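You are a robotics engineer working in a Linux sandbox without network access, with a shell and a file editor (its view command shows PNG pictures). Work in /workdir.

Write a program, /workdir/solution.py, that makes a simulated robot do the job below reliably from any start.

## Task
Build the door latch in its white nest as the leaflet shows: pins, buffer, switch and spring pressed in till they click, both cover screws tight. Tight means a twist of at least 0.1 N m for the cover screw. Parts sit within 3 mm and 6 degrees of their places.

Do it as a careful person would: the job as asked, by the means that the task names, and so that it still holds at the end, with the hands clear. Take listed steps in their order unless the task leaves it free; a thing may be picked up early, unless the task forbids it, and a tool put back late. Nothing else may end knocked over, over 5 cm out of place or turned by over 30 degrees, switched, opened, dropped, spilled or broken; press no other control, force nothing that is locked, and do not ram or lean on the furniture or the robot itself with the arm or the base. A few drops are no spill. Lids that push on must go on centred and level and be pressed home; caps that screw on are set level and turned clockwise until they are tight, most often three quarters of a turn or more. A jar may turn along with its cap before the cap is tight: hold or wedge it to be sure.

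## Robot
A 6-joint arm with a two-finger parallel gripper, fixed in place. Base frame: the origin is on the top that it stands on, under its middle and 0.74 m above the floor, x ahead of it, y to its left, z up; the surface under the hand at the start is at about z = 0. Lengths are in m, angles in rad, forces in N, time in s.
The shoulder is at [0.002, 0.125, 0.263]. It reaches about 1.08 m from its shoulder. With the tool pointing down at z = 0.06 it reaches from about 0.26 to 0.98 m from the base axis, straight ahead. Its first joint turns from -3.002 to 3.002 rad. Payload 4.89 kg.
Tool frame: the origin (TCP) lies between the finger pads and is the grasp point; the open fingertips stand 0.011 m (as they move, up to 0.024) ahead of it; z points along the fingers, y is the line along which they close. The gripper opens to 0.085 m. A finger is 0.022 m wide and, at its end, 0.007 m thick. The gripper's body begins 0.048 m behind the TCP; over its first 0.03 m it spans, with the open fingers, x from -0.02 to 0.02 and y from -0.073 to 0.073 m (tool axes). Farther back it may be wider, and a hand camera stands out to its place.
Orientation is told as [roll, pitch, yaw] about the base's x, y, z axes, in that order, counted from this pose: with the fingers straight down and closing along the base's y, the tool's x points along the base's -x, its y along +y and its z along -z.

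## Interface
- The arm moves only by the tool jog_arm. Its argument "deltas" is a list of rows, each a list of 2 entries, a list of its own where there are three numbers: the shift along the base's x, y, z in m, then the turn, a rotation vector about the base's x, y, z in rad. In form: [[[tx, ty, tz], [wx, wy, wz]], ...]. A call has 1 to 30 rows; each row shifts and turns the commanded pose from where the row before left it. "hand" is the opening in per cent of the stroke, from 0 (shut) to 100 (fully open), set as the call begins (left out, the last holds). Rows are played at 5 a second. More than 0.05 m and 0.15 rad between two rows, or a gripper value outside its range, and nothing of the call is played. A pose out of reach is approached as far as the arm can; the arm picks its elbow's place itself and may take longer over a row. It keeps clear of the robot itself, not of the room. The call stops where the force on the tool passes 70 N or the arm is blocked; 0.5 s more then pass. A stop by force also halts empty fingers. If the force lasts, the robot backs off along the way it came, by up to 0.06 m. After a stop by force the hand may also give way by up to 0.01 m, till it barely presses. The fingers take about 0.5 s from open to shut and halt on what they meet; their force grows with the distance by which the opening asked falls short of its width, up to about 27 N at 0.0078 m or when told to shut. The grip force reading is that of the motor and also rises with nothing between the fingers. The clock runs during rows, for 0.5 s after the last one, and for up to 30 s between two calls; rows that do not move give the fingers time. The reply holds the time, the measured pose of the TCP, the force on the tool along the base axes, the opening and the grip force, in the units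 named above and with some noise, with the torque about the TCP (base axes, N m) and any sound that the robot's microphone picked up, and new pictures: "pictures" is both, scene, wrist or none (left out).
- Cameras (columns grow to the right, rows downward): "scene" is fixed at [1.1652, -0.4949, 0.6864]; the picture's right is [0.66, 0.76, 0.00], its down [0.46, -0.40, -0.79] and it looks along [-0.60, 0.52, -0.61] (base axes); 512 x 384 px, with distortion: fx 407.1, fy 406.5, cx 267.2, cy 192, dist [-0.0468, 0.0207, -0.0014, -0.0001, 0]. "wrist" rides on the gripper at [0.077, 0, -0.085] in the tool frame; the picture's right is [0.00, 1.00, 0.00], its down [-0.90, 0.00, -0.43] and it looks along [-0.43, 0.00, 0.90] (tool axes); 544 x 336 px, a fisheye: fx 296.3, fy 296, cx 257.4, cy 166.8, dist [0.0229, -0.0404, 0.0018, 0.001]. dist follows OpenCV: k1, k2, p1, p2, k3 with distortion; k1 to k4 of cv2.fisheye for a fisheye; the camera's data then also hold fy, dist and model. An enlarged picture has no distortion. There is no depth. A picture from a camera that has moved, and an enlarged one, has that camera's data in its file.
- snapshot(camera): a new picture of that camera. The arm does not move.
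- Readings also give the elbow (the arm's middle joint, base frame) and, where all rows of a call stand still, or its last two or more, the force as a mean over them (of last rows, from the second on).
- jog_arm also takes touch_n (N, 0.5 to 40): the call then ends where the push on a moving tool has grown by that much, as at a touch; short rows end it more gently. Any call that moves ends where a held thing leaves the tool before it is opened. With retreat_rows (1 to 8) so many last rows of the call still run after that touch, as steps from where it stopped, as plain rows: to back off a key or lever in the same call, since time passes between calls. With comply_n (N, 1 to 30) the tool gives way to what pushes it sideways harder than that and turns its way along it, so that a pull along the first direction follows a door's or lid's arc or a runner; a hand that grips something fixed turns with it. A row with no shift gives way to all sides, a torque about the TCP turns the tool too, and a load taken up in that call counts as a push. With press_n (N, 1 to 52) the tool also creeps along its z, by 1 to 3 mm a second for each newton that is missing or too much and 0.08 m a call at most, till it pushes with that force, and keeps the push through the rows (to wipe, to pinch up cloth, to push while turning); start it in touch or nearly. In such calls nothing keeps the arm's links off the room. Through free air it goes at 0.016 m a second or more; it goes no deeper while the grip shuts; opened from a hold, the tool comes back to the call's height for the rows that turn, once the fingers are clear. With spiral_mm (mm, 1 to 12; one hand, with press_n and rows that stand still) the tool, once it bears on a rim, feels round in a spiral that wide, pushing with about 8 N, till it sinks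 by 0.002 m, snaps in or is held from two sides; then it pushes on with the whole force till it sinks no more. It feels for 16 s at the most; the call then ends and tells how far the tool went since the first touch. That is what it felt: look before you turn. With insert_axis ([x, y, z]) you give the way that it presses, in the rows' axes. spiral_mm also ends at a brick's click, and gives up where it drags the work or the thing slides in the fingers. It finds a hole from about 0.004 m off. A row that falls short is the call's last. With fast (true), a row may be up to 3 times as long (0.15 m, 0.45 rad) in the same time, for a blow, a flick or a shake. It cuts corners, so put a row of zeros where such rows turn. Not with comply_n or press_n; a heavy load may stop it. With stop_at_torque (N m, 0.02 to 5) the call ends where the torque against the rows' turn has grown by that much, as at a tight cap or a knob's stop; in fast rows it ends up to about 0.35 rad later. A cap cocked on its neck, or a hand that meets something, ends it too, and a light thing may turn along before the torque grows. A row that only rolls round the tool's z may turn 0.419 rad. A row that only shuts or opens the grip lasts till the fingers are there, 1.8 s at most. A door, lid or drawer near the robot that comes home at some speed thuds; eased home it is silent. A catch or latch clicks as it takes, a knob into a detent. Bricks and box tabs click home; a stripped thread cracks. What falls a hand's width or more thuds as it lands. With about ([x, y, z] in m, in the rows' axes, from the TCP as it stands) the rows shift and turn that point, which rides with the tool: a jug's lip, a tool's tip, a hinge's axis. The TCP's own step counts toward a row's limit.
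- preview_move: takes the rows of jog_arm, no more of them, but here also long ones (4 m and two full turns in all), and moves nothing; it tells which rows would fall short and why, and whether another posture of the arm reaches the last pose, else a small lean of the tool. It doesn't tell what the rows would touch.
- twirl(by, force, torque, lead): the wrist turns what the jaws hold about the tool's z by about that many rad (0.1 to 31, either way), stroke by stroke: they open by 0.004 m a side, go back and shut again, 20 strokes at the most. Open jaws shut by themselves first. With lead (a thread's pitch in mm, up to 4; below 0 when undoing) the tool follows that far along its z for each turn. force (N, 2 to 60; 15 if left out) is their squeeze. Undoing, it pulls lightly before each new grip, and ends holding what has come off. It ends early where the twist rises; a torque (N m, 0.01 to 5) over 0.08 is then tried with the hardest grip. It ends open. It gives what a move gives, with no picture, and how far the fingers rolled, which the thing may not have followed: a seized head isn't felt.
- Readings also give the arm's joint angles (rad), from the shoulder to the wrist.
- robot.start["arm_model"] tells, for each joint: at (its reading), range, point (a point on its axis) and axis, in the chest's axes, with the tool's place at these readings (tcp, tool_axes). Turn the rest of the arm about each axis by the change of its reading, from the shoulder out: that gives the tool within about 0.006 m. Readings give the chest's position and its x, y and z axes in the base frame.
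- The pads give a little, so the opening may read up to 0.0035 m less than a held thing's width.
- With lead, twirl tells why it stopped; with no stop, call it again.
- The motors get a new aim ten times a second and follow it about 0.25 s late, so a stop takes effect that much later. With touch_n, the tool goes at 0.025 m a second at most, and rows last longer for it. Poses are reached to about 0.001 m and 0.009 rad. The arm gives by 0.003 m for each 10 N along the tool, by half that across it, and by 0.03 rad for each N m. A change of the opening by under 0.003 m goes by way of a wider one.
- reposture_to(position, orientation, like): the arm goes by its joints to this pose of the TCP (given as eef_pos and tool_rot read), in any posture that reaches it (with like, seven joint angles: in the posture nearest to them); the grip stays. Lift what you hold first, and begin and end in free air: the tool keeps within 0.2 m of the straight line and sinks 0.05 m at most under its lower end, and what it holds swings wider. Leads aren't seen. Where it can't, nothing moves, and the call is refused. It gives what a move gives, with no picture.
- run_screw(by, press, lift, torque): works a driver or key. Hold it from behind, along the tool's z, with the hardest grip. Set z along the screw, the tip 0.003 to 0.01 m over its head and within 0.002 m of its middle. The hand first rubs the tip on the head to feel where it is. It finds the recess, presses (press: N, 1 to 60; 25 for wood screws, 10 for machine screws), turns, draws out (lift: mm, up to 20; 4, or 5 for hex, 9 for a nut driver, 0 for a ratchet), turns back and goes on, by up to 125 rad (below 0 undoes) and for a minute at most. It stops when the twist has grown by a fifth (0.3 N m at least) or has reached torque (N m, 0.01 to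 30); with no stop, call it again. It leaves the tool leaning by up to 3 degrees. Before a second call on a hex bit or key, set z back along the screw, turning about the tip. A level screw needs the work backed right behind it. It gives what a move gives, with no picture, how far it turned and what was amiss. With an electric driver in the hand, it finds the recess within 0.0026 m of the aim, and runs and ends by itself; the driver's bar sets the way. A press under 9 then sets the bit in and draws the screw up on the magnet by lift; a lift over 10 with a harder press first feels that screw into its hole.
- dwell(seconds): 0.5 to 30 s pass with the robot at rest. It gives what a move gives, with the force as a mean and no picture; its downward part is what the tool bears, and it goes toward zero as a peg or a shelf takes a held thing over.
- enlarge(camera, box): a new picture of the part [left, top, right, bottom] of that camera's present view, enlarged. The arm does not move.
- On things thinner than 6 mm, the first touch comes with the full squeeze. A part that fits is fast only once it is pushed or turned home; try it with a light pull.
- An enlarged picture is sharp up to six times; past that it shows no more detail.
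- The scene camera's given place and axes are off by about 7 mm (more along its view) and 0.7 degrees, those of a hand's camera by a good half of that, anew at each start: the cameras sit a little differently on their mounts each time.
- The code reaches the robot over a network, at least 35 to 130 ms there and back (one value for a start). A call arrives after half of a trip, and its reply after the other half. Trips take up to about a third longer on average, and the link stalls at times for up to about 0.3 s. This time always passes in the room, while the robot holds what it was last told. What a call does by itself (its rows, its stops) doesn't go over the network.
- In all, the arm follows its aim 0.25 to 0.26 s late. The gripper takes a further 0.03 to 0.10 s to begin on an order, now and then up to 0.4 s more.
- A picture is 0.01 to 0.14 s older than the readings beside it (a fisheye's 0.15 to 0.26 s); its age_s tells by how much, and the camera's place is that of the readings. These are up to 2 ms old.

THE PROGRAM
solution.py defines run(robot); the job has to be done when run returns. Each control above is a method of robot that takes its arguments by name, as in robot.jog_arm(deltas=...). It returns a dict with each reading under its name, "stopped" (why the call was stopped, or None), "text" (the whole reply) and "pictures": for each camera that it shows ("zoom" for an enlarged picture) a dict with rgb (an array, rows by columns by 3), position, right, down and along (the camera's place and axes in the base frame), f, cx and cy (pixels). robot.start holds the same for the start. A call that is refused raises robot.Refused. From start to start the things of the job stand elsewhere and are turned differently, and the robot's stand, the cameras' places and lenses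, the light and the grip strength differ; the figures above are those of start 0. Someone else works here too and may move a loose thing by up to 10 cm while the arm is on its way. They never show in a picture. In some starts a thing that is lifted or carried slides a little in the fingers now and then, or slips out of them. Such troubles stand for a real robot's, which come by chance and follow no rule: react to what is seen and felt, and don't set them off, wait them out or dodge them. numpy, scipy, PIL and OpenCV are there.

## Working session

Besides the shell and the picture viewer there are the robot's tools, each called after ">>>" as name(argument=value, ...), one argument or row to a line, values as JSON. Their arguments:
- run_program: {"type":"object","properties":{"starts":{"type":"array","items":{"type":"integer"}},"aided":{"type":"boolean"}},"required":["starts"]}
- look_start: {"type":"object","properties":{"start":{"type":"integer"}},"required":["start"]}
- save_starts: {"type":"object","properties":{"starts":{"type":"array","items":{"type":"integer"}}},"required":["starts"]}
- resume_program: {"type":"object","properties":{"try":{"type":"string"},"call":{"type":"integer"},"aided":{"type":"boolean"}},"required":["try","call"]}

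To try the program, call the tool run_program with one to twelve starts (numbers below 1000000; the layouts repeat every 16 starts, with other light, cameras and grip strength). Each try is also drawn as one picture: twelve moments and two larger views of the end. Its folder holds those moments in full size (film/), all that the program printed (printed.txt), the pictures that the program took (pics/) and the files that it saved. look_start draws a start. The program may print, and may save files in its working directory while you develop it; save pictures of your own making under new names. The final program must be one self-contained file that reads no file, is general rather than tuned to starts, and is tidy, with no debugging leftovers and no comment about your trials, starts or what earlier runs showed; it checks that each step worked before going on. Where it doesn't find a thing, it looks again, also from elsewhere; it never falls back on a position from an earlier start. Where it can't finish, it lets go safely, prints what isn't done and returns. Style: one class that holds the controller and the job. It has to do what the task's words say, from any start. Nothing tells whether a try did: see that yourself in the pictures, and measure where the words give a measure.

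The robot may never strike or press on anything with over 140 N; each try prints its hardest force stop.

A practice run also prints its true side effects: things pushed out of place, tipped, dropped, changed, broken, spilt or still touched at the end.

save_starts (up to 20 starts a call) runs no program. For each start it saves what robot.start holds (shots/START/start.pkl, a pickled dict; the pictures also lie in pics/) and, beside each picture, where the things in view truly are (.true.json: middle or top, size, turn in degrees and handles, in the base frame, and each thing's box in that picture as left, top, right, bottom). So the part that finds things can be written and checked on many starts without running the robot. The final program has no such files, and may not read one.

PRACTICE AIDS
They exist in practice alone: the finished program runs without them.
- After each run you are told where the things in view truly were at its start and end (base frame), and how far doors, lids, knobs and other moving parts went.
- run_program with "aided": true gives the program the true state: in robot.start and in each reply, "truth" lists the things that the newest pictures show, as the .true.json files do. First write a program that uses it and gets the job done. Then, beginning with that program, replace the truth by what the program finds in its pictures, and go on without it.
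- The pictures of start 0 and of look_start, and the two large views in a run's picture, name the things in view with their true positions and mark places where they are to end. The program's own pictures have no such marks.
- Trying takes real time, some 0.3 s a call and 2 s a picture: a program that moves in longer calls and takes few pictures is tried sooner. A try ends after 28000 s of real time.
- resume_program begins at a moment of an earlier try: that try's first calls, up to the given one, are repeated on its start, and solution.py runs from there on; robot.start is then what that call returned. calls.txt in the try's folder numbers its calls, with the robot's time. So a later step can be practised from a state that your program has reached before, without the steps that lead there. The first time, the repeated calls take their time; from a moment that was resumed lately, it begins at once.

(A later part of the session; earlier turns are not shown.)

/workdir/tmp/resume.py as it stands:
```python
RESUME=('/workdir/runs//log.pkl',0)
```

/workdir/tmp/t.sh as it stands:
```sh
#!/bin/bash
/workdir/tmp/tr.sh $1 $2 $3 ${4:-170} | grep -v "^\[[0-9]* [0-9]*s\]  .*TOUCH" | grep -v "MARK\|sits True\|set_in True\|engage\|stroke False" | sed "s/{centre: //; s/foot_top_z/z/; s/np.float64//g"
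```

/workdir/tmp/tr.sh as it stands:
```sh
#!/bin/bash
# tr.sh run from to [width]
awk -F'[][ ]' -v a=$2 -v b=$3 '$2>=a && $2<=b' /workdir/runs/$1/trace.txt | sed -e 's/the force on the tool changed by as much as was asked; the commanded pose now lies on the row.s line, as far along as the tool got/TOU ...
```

View /workdir/tmp/o.png

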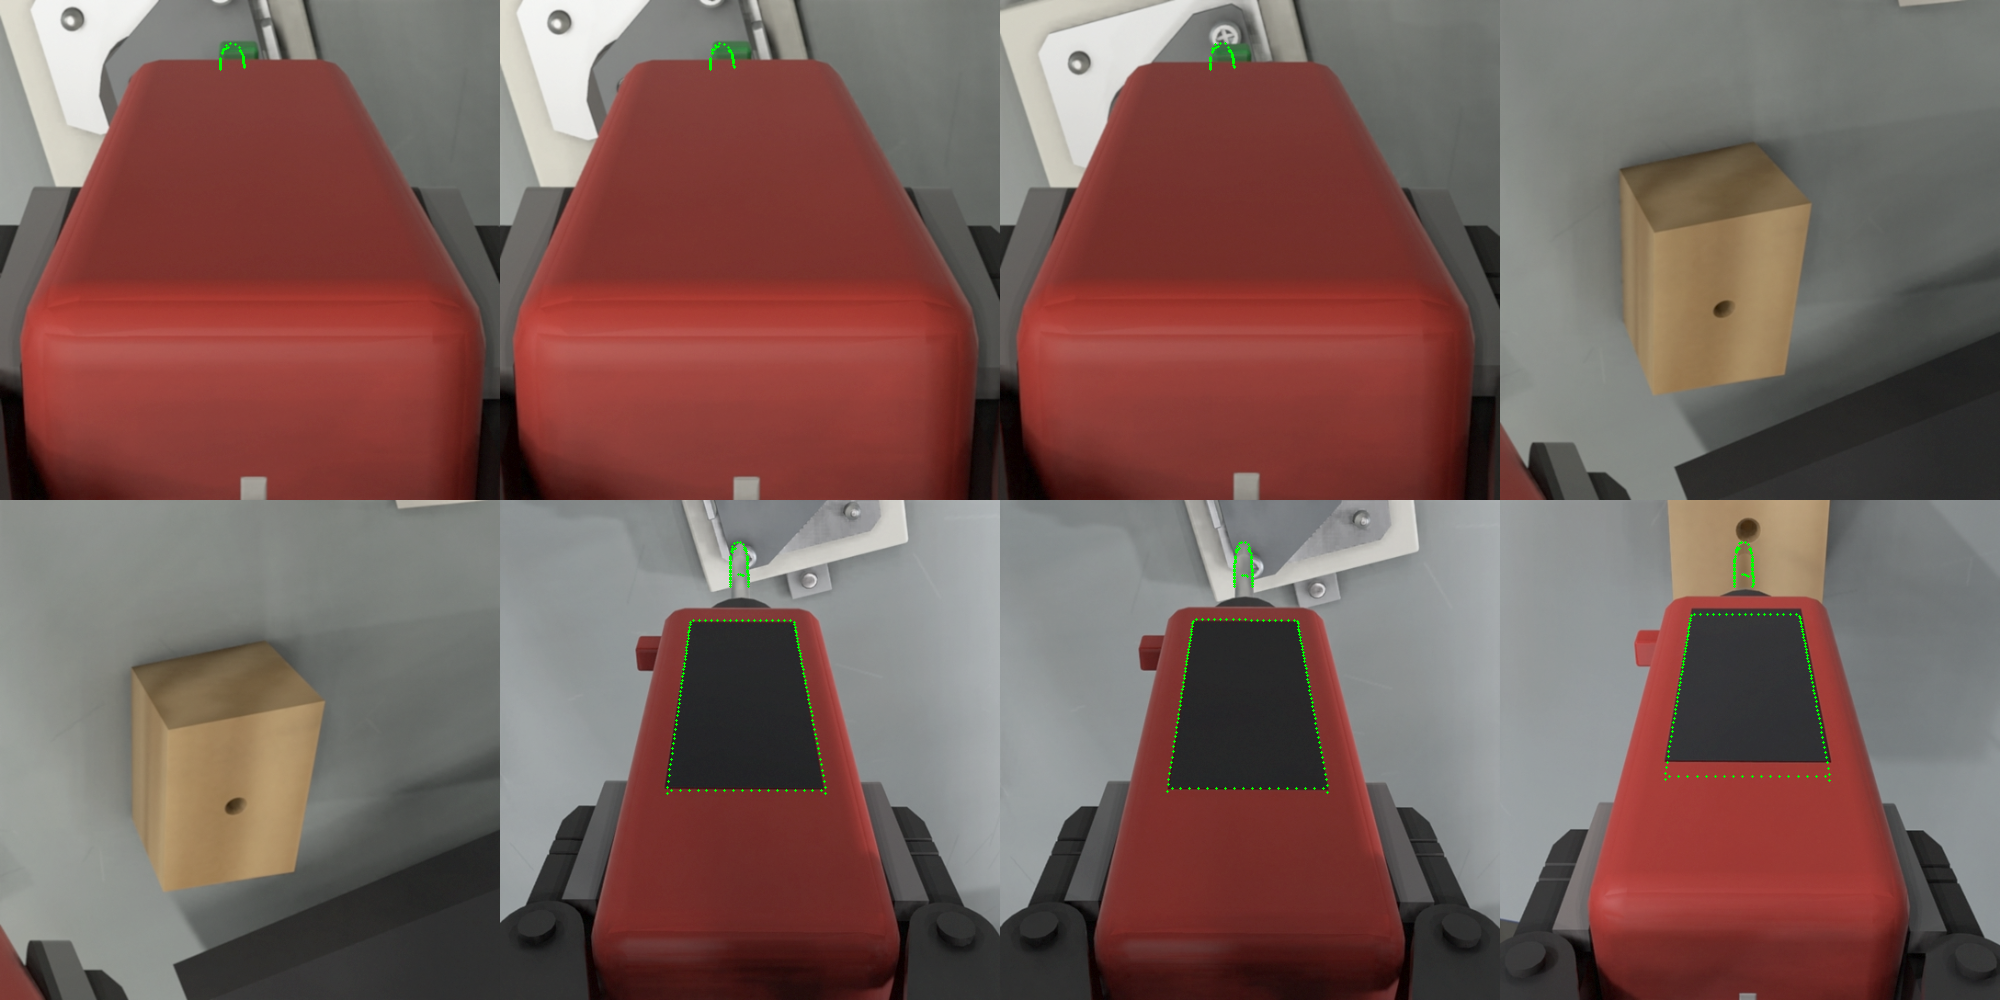

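```bash
cd /workdir; grep -n "DONE\|SLIPPED" runs/038_start43/trace.txt | cut -c1-100; tmp/t.sh 038_start43 255 700 210 | head -70
```

```text
16:[55 140s] install DONE frame real 231 cpu 50 cpu4
29:[90 195s] install DONE pin real 298 cpu 53 cpu2
41:[111 231s] install DONE pin real 349 cpu 56 cpu3
55:[142 281s] install DONE buffer real 420 cpu 58 cpu3
69:[172 336s] install DONE switch real 489 cpu 63 cpu5
105:[253 505s] install DONE spring real 711 cpu 96 cpu33
117:[273 543s] install DONE claw real 768 cpu 99 cpu3
132:[297 592s] install DONE pawl real 849 cpu 104 cpu5
144:[315 626s] install DONE lever real 897 cpu 106 cpu2
156:[332 674s] install DONE cover real 998 cpu 107 
169:[359 736s] install DONE screw real 1117 cpu 118 cpu11
186:[398 814s] lower SLIPPED [ 185. -594.    0.] 201.30 -584.80 67.60 /31.2 -118.0 17.3;
187:[398 814s] set_in SLIPPED [ 185. -594.    0.] 201.30 -584.80 67.60 /31.2 -118.0 17.3;
[255 508s] find claw 335.66 -751.95 -0.01 /0.0 0.0 19.4; 0.93 t0 [0.348, -0.749, 0.008], yaw: 19.0, tilt: 0, z: [0.0, 0.016]} 
[255 508s] plan claw 1 (1.0, 0.00 0.00 35.39 /127.3 127.3 0.0;, 27) 
[264 522s] close_on True 17.8 18 -0.19 0.07 -0.33 /0.2 -0.1 -0.3; 
[265 524s] pick True 17.8 
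[267 528s] look_at_hold -0.42 0.13 0.12 /-0.2 -0.2 0.4; 0.83 
[270 540s]  {press_n: 7, spiral_mm: 2.5} | went: [-0.0003, -0.001, 0.0] / row 3: SANK F [-0.3, 2.0, 1.2] w 0.0178
[270 540s] lower True -0.16 2.04 0.15 /-0.6 -0.3 0.0; [-0.3  2.   1.2] False 
[273 543s] inspect -0.07 1.11 -0.44 /0.4 1.1 1.0; [0.248, -0.619, 0.034], yaw: 136.0, tilt: 2, z: [0.025, 0.043]} 
[273 543s] install DONE claw real 768 cpu 99 cpu3
[275 549s] find pawl 337.59 -845.57 0.00 /0.0 0.0 48.1; 0.91 t0 [0.347, -0.861, 0.008], yaw: 48.0, tilt: 0, z: [0.0, 0.016]} 
[275 549s] plan pawl 1 (4.1, 0.00 0.00 29.46 /147.4 103.2 0.0;, 30.6) 
[281 560s] close_on True 22.0 21.6 -0.60 0.26 -0.04 /-0.3 -0.0 0.1; 
[282 562s] pick True 22.0 
[284 566s] look_at_hold -0.18 0.11 -0.13 /0.5 0.6 0.3; 0.91 
[288 578s]  {press_n: 7, spiral_mm: 2.5} | went: [-0.0009, 0.0, 0.0] / row 3: SANK F [0.4, 1.0, 1.1] w 0.022
[288 578s] lower True 0.38 1.10 3.02 /-0.9 0.3 0.4; [0.4 1.  1.1] False 
[291 581s] inspect 0.44 0.64 -0.67 /-0.0 -0.4 0.6; [0.221, -0.594, 0.034], yaw: 135.0, tilt: 0, z: [0.026, 0.042]} 
[296 592s] press_home 0.24 False 
[297 592s] inspect 0.37 0.78 -0.43 /0.4 0.5 0.4; [0.222, -0.594, 0.034], yaw: 135.0, tilt: 0, z: [0.026, 0.042]} 
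[297 592s] install DONE pawl real 849 cpu 104 cpu5
[299 598s] find lever 171.89 -739.14 -0.01 /0.0 -0.0 26.8; 0.93 t0 [0.195, -0.74, 0.01], yaw: 27.0, tilt: 0, z: [0.0, 0.02]} 
[299 598s] plan lever 1 (5.2, 31.19 -15.61 26.11 /175.4 -40.5 0.0;, 26.4) 
[306 610s] close_on True 17.9 17.4 0.27 -0.21 -1.11 /-0.0 -0.0 0.2; 
[307 611s] pick True 17.9 
[309 616s] look_at_hold 0.06 0.24 0.17 /-0.2 0.2 -0.1; 0.91 
[312 623s]  {press_n: 7, spiral_mm: 2.5} | went: [-0.0008, 0.0012, -0.0061] / row 3: SANK F [0.3, 0.7, 1.0] w 0.0179
[312 623s] lower True 0.90 0.21 0.13 /-0.4 0.2 -0.6; [0.3 0.7 1. ] False 
[315 626s] inspect 0.19 -0.03 -0.75 /-0.5 0.3 -0.5; [0.199, -0.58, 0.046], yaw: 134.0, tilt: 0, z: [0.036, 0.056]} 
[315 626s] install DONE lever real 897 cpu 106 cpu2
[317 629s] find cover 116.87 -679.98 -0.00 /0.0 0.0 38.0; 0.78 t0 [0.111, -0.674, 0.009], yaw: 38.0, tilt: 0, z: [0.0, 0.017]} 
[317 629s] plan cover 1 (2.5, -6.63 17.05 28.90 /179.3 -0.0 15.7;, 14.5) 
[323 644s] close_on True 5.8 5.5 -0.17 0.38 -0.12 /0.0 0.3 -0.0; 
[324 645s] pick True 5.8 
[326 649s] look_at_hold -0.14 0.17 0.05 /-0.4 -0.2 -0.1; 0.86 
[329 670s]  {press_n: 7, spiral_mm: 2.5} | went: [-0.0015, 0.0012, -0.0004] F [-1.8, -1.6, 5.0] w 0.0058
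[329 670s] lower True 1.60 -0.45 -0.54 /-0.6 1.2 -0.3; [-1.8 -1.6  5. ] False 
[332 674s] inspect 0.10 0.23 -0.58 /-0.1 -0.1 -0.4; [0.227, -0.622, 0.051], yaw: 135.0, tilt: 0, z: [0.043, 0.06]} 
[332 674s] install DONE cover real 998 cpu 107 
[336 682s] find screw 147.47 -547.98 0.00 /-0.0 -0.0 0.4; 0.7 t0 [0.147, -0.549, 0.008], yaw: -150.0, tilt: 0, z: [0.0, 0.016]} 
[336 682s] plan screw 24 (6.4, -2.81 0.00 33.91 /0.0 160.0 0.0;, 20) cpu9
[344 705s] close_on True 10.8 11 0.42 0.03 0.39 /0.2 -0.1 0.1; 
[345 706s] pick True 10.8 
[345 706s] free_turn 250.83 -671.41 40.02 /0.0 -0.0 75.1; 4.71 
[347 712s] look_at_hold -0.28 0.36 0.16 /-0.2 -2.7 0.1; 0.83 
[354 725s]  {press_n: 7, spiral_mm: 2.5} | went: [0.0, -0.0006, -0.0002] / row 3: SANK F [0.7, 0.4, 0.1] w 0.0108
[354 725s] lower True -1.23 0.62 -0.08 /-0.0 -0.3 -0.1; [0.7 0.4 0.1] False 
[359 736s] inspect -0.74 0.13 -0.42 /0.5 -0.1 -0.0; [0.25, -0.672, 0.047], yaw: 75.0, tilt: 0, z: [0.039, 0.055]} 
[359 736s] install DONE screw real 1117 cpu 118 cpu11
[363 746s] find screw 208.89 -524.12 13.63 /-34.3 -127.1 -15.7; 0.61 t131 [0.203, -0.523, 0.005], yaw: 159.0, tilt: 82, z: [-0.002, 0.012]} 
[363 746s] plan screw 24 None 
[363 746s] plan screw 8 None cpu2
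[363 746s] plan screw 8 (48.0, 21.88 0.00 -6.57 /0.0 -45.0 0.0;, 14.8) 
[372 764s] close_on False 14.9 5.8 -0.20 0.55 -0.15 /0.0 -0.0 -0.0; 
[373 766s] pick False 14.9 
[373 766s] restage None cpu3
[377 774s] find screw 207.92 -529.04 2.63 /-28.3 -73.3 -35.5; 0.71 t77 [0.202, -0.524, 0.004], yaw: 91.0, tilt: 76, z: [-0.004, 0.013]} 
[377 774s] plan screw 24 (18.4, 18.52 0.00 29.81 /-0.0 -120.0 -0.0;, 20) cpu2
[387 791s] close_on True 9.5 11 0.27 0.22 -0.20 /-0.0 -0.1 -0.0; 
[388 792s] pick True 9.5 
[388 792s] free_turn 177.16 -598.01 40.02 /0.0 -0.0 30.1; 3.4 
[390 797s] look_at_hold 0.25 -0.19 0.25 /0.1 2.0 0.2; 0.57 
[398 814s]  {press_n: 7, spiral_mm: 2.5} | went: [0.0081, 0.0037, -0.0045] / row 3: the held thing left the tool F [0.0, 0.0, 0.8] w 0.0002
[398 814s] lower SLIPPED [ 185. -594.    0.] 201.30 -584.80 67.60 /31.2 -118.0 17.3;
[398 814s] set_in SLIPPED [ 185. -594.    0.] 201.30 -584.80 67.60 /31.2 -118.0 17.3;
[399 815s]  {} | row 3: the held thing left the tool F [0.0, 0.0, -0.3] w 0.0002
[403 824s] search screw 0 screw:0.35(t84) cpu9
[411 852s] search screw 0 screw:0.52! screw:0.53!(t77) screw:0.65!(t9) cpu21
[428 927s] search screw 1  cpu2
[444 966s] search screw 2 screw:0.69(t77) cpu17
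[464 1031s] search screw 3  cpu15
```

```bash
cd /workdir; grep -n "DONE\|SLIPPED" runs/038_start34/trace.txt | cut -c1-100; tmp/t.sh 038_start34 205 700 210 | head -80
```

```text
14:[47 131s] install DONE frame real 215 cpu 52 cpu4
26:[69 168s] install DONE pin real 262 cpu 54 cpu2
38:[87 199s] install DONE pin real 303 cpu 56 cpu2
51:[116 246s] install DONE buffer real 363 cpu 59 cpu3
65:[143 296s] install DONE switch real 430 cpu 64 cpu5
77:[169 340s] install DONE spring real 483 cpu 67 cpu3
89:[188 381s] install DONE claw real 542 cpu 69 cpu2
101:[206 416s] install DONE pawl real 596 cpu 72 cpu4
[206 416s] inspect -0.91 -0.14 0.34 /0.1 -0.1 0.3; [0.523, 0.213, 0.034], yaw: -1.0, tilt: 0, z: [0.026, 0.042]} 
[206 416s] install DONE pawl real 596 cpu 72 cpu4
[208 420s] find lever 248.35 240.03 -0.01 /0.0 -0.0 -45.4; 0.9 t0 [0.256, 0.217, 0.01], yaw: -46.0, tilt: 0, z: [0.0, 0.02]} 
[208 420s] plan lever 1 (8.3, 27.51 -13.81 27.95 /38.3 165.9 -3.4;, 26.4) 
[215 433s] close_on True 18.3 17.4 -0.08 -0.26 0.15 /0.2 0.4 -0.0; 
[216 434s] pick True 18.3 
[218 438s] look_at_hold 0.65 -0.14 -3.11 /-0.4 9.0 -0.6; 0.46 
[221 446s]  {press_n: 7, spiral_mm: 2.5} | went: [0.0005, 0.0003, -0.0098] / row 3: SANK F [0.7, 0.3, 1.4] w 0.0177
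[221 446s] lower True 0.55 -0.23 3.33 /-0.0 0.1 -0.1; [0.7 0.3 1.4] False 
[228 460s] inspect False [0.552, 0.223, 0.042], yaw: 11.0, tilt: 22, z: [0.019, 0.065]} cpu4
[228 460s] sits False cpu4
[228 460s] set_in False cpu6
[236 510s] search lever 0 cover:0.75 lever:0.44(t100) screw:0.61 screw:0.53(t77) cpu14
[241 537s] reconsider lever 2 0.34 -> 0.52 527.05 227.78 33.00 /2.7 12.9 13.1; cpu33
[245 576s] search lever 1 cover:0.61 screw:0.61 screw:0.53(t77) cpu24
[261 630s] search lever 2 cover:0.84 lever:0.43(t165) screw:0.53 screw:0.52 cpu18
[265 658s] reconsider lever 2 0.48 -> 0.48 528.58 232.21 23.90 /-0.0 0.0 7.1; cpu16
[281 708s] search lever 3 cover:0.83 lever:0.43(t165) screw:0.56 screw:0.62 cpu15
[285 730s] reconsider lever 2 0.35 -> 0.55 527.14 227.85 32.88 /3.0 13.5 12.8; cpu17
[285 730s] find lever 527.14 227.85 32.88 /3.0 13.5 12.8; 0.55 t14 [0.552, 0.223, 0.042], yaw: 11.0, tilt: 22, z: [0.019, 0.065]} cpu192
[285 730s] plan lever 1 (6.5, 46.00 -23.20 31.20 /46.6 173.9 0.0;, 21) 
[294 768s] close_on False 20.6 12 0.46 -0.52 0.05 /-0.2 0.0 0.2; 
[295 770s] pick False 20.6 
[299 777s] reconsider lever 2 0.59 -> 0.59 529.05 232.42 27.84 /0.1 9.6 8.0; cpu18
[299 777s] find lever 529.05 232.42 27.84 /0.1 9.6 8.0; 0.59 t10 [0.552, 0.223, 0.042], yaw: 12.0, tilt: 22, z: [0.018, 0.065]} cpu21
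[299 777s] plan lever 1 (6.3, 46.00 -23.20 31.20 /15.7 -179.3 -0.0;, 21) 
[303 807s] close_on False 20.6 12 -0.31 0.99 -3.55 /-0.0 -0.1 -0.4; 
[304 809s] pick False 20.6 
[308 816s] reconsider lever 2 0.63 -> 0.63 529.04 232.36 27.84 /0.1 9.6 8.5; cpu18
[308 816s] find lever 529.04 232.36 27.84 /0.1 9.6 8.5; 0.63 t10 [0.553, 0.224, 0.042], yaw: 13.0, tilt: 22, z: [0.018, 0.065]} cpu19
[308 816s] plan lever 1 (6.3, 46.00 -23.20 31.20 /15.7 179.3 0.0;, 21) 
[318 853s] close_on False 21.7 12 -0.46 0.17 0.23 /0.5 -0.0 -0.1; 
[319 854s] pick False 21.7 
[323 862s] reconsider lever 2 0.62 -> 0.62 529.16 232.20 27.84 /0.2 9.6 7.4; cpu18
[323 862s] find lever 529.16 232.20 27.84 /0.2 9.6 7.4; 0.62 t10 [0.552, 0.223, 0.042], yaw: 12.0, tilt: 22, z: [0.018, 0.065]} cpu19
[323 862s] plan lever 1 (6.3, 46.00 -23.20 31.20 /46.6 -173.9 -0.0;, 21) 
[327 889s] close_on False 21.7 12 -0.02 1.01 -4.26 /0.2 -0.2 0.3; 
[328 891s] pick False 21.7 
[332 899s] reconsider lever 2 0.62 -> 0.62 529.14 232.20 27.84 /0.2 9.6 7.5; cpu17
[332 899s] find lever 529.14 232.20 27.84 /0.2 9.6 7.5; 0.62 t10 [0.552, 0.223, 0.042], yaw: 12.0, tilt: 22, z: [0.018, 0.065]} cpu19
[332 899s] plan lever 1 (6.4, 46.00 -23.20 31.20 /76.1 -163.1 -0.0;, 21) 
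[336 925s] close_on False 21.7 12 -0.15 0.03 -3.66 /0.0 0.1 -0.2; 
[337 927s] pick False 21.7 
[341 935s] reconsider lever 2 0.62 -> 0.62 529.10 232.02 27.83 /0.2 9.6 7.6; cpu19
[341 935s] find lever 529.10 232.02 27.83 /0.2 9.6 7.6; 0.62 t10 [0.552, 0.223, 0.042], yaw: 12.0, tilt: 22, z: [0.018, 0.065]} cpu20
[341 935s] plan lever 1 (6.7, 46.00 -23.20 31.20 /163.1 76.1 0.0;, 21) 
[344 964s] pick False 21.7 
[348 974s] reconsider lever 2 0.62 -> 0.62 529.14 232.21 27.83 /0.2 9.6 7.6; cpu18
[348 974s] find lever 529.14 232.21 27.83 /0.2 9.6 7.6; 0.62 t10 [0.552, 0.223, 0.042], yaw: 12.0, tilt: 22, z: [0.018, 0.065]} cpu20
[348 974s] plan lever 1 (6.8, 46.00 -23.20 31.20 /76.1 163.1 0.0;, 21) 
[352 1004s] close_on False 21.7 12 1.61 -0.68 -3.69 /0.0 0.0 -0.1; 
[353 1006s] pick False 21.7 
[357 1014s] reconsider lever 2 0.61 -> 0.61 528.99 232.13 27.82 /0.2 9.6 7.7; cpu20
[357 1014s] find lever 528.99 232.13 27.82 /0.2 9.6 7.7; 0.61 t10 [0.552, 0.223, 0.042], yaw: 12.0, tilt: 22, z: [0.018, 0.065]} cpu21
[357 1014s] plan lever 1 (7.0, 46.00 -23.20 31.20 /173.9 -46.6 0.0;, 21) 
[365 1047s] close_on False 21.0 12 0.10 0.40 0.91 /0.1 -0.0 0.1; 
[366 1049s] pick False 21.0 
[370 1060s] reconsider lever 2 0.61 -> 0.61 529.11 232.42 27.82 /0.2 9.6 7.4; cpu19
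[370 1060s] find lever 529.11 232.42 27.82 /0.2 9.6 7.4; 0.61 t10 [0.553, 0.223, 0.042], yaw: 12.0, tilt: 22, z: [0.018, 0.065]} cpu21
[370 1060s] plan lever 1 (7.1, 46.00 -23.20 31.20 /163.1 -76.1 0.0;, 21) 
[374 1087s] close_on False 21.0 12 0.29 -0.29 -3.13 /-0.1 -0.0 -0.1; 
[375 1089s] pick False 21.0 
[379 1100s] reconsider lever 2 0.64 -> 0.64 529.15 232.32 27.81 /0.2 9.6 7.3; cpu16
[379 1100s] find lever 529.15 232.32 27.81 /0.2 9.6 7.3; 0.64 t10 [0.553, 0.223, 0.042], yaw: 12.0, tilt: 22, z: [0.018, 0.065]} cpu17
[379 1100s] plan lever 1 (7.1, 47.37 -19.44 31.20 /147.4 103.2 0.0;, 21) 
[382 1125s] pick False 21.0 
[386 1135s] reconsider lever 2 0.59 -> 0.59 529.07 232.51 27.81 /0.2 9.6 7.4; cpu19
[386 1135s] find lever 529.07 232.51 27.81 /0.2 9.6 7.4; 0.59 t10 [0.553, 0.223, 0.042], yaw: 12.0, tilt: 22, z: [0.018, 0.065]} cpu21
[386 1135s] plan lever 1 (6.9, 47.37 -19.44 31.20 /103.2 -147.4 -0.0;, 21) 
[390 1163s] close_on False 21.0 12 0.62 -1.01 -3.08 /-0.0 -0.1 -0.1; 
[391 1165s] pick False 21.0 
[391 1165s] install UNFINISHED the lever would not go in
[393 1167s] END real 1624 cpu 475
```

```bash
cd /workdir; wc -l src/*.py; ls; ls runs 2>/dev/null | tail -5; cat mk.sh; cat tmp/t.sh
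```

```text
  1130 src/ctrl.py
    94 src/dev.py
   285 src/geom.py
   206 src/parts.py
   294 src/vision.py
     9 src/x_a.py
    10 src/x_all.py
    23 src/x_b.py
    40 src/x_c.py
    16 src/x_d.py
    47 src/x_drop.py
    25 src/x_e.py
    17 src/x_f.py
    30 src/x_g.py
    23 src/x_h.py
    17 src/x_i.py
    34 src/x_survey.py
  2300 total
__pycache__
build.py
mk.sh
pics
runs
shots
solution.py
src
start0
tmp
037_start8
038_start34
038_start39
038_start40
038_start43
#!/bin/bash
# mk.sh experiment [run mark]
echo "RESUME=('/workdir/runs/$2/log.pkl',${3:-0})" > tmp/resume.py
python3 build.py src/geom.py src/vision.py src/parts.py src/ctrl.py src/dev.py tmp/resume.py src/$1.py && python3 -m pyflakes solution.py 2>/dev/null | head; python3 -m py_compile solution.py
#!/bin/bash
/workdir/tmp/tr.sh $1 $2 $3 ${4:-170} | grep -v "^\[[0-9]* [0-9]*s\]  .*TOUCH" | grep -v "MARK\|sits True\|set_in True\|engage\|stroke False" | sed "s/{centre: //; s/foot_top_z/z/; s/np.float64//g"
```

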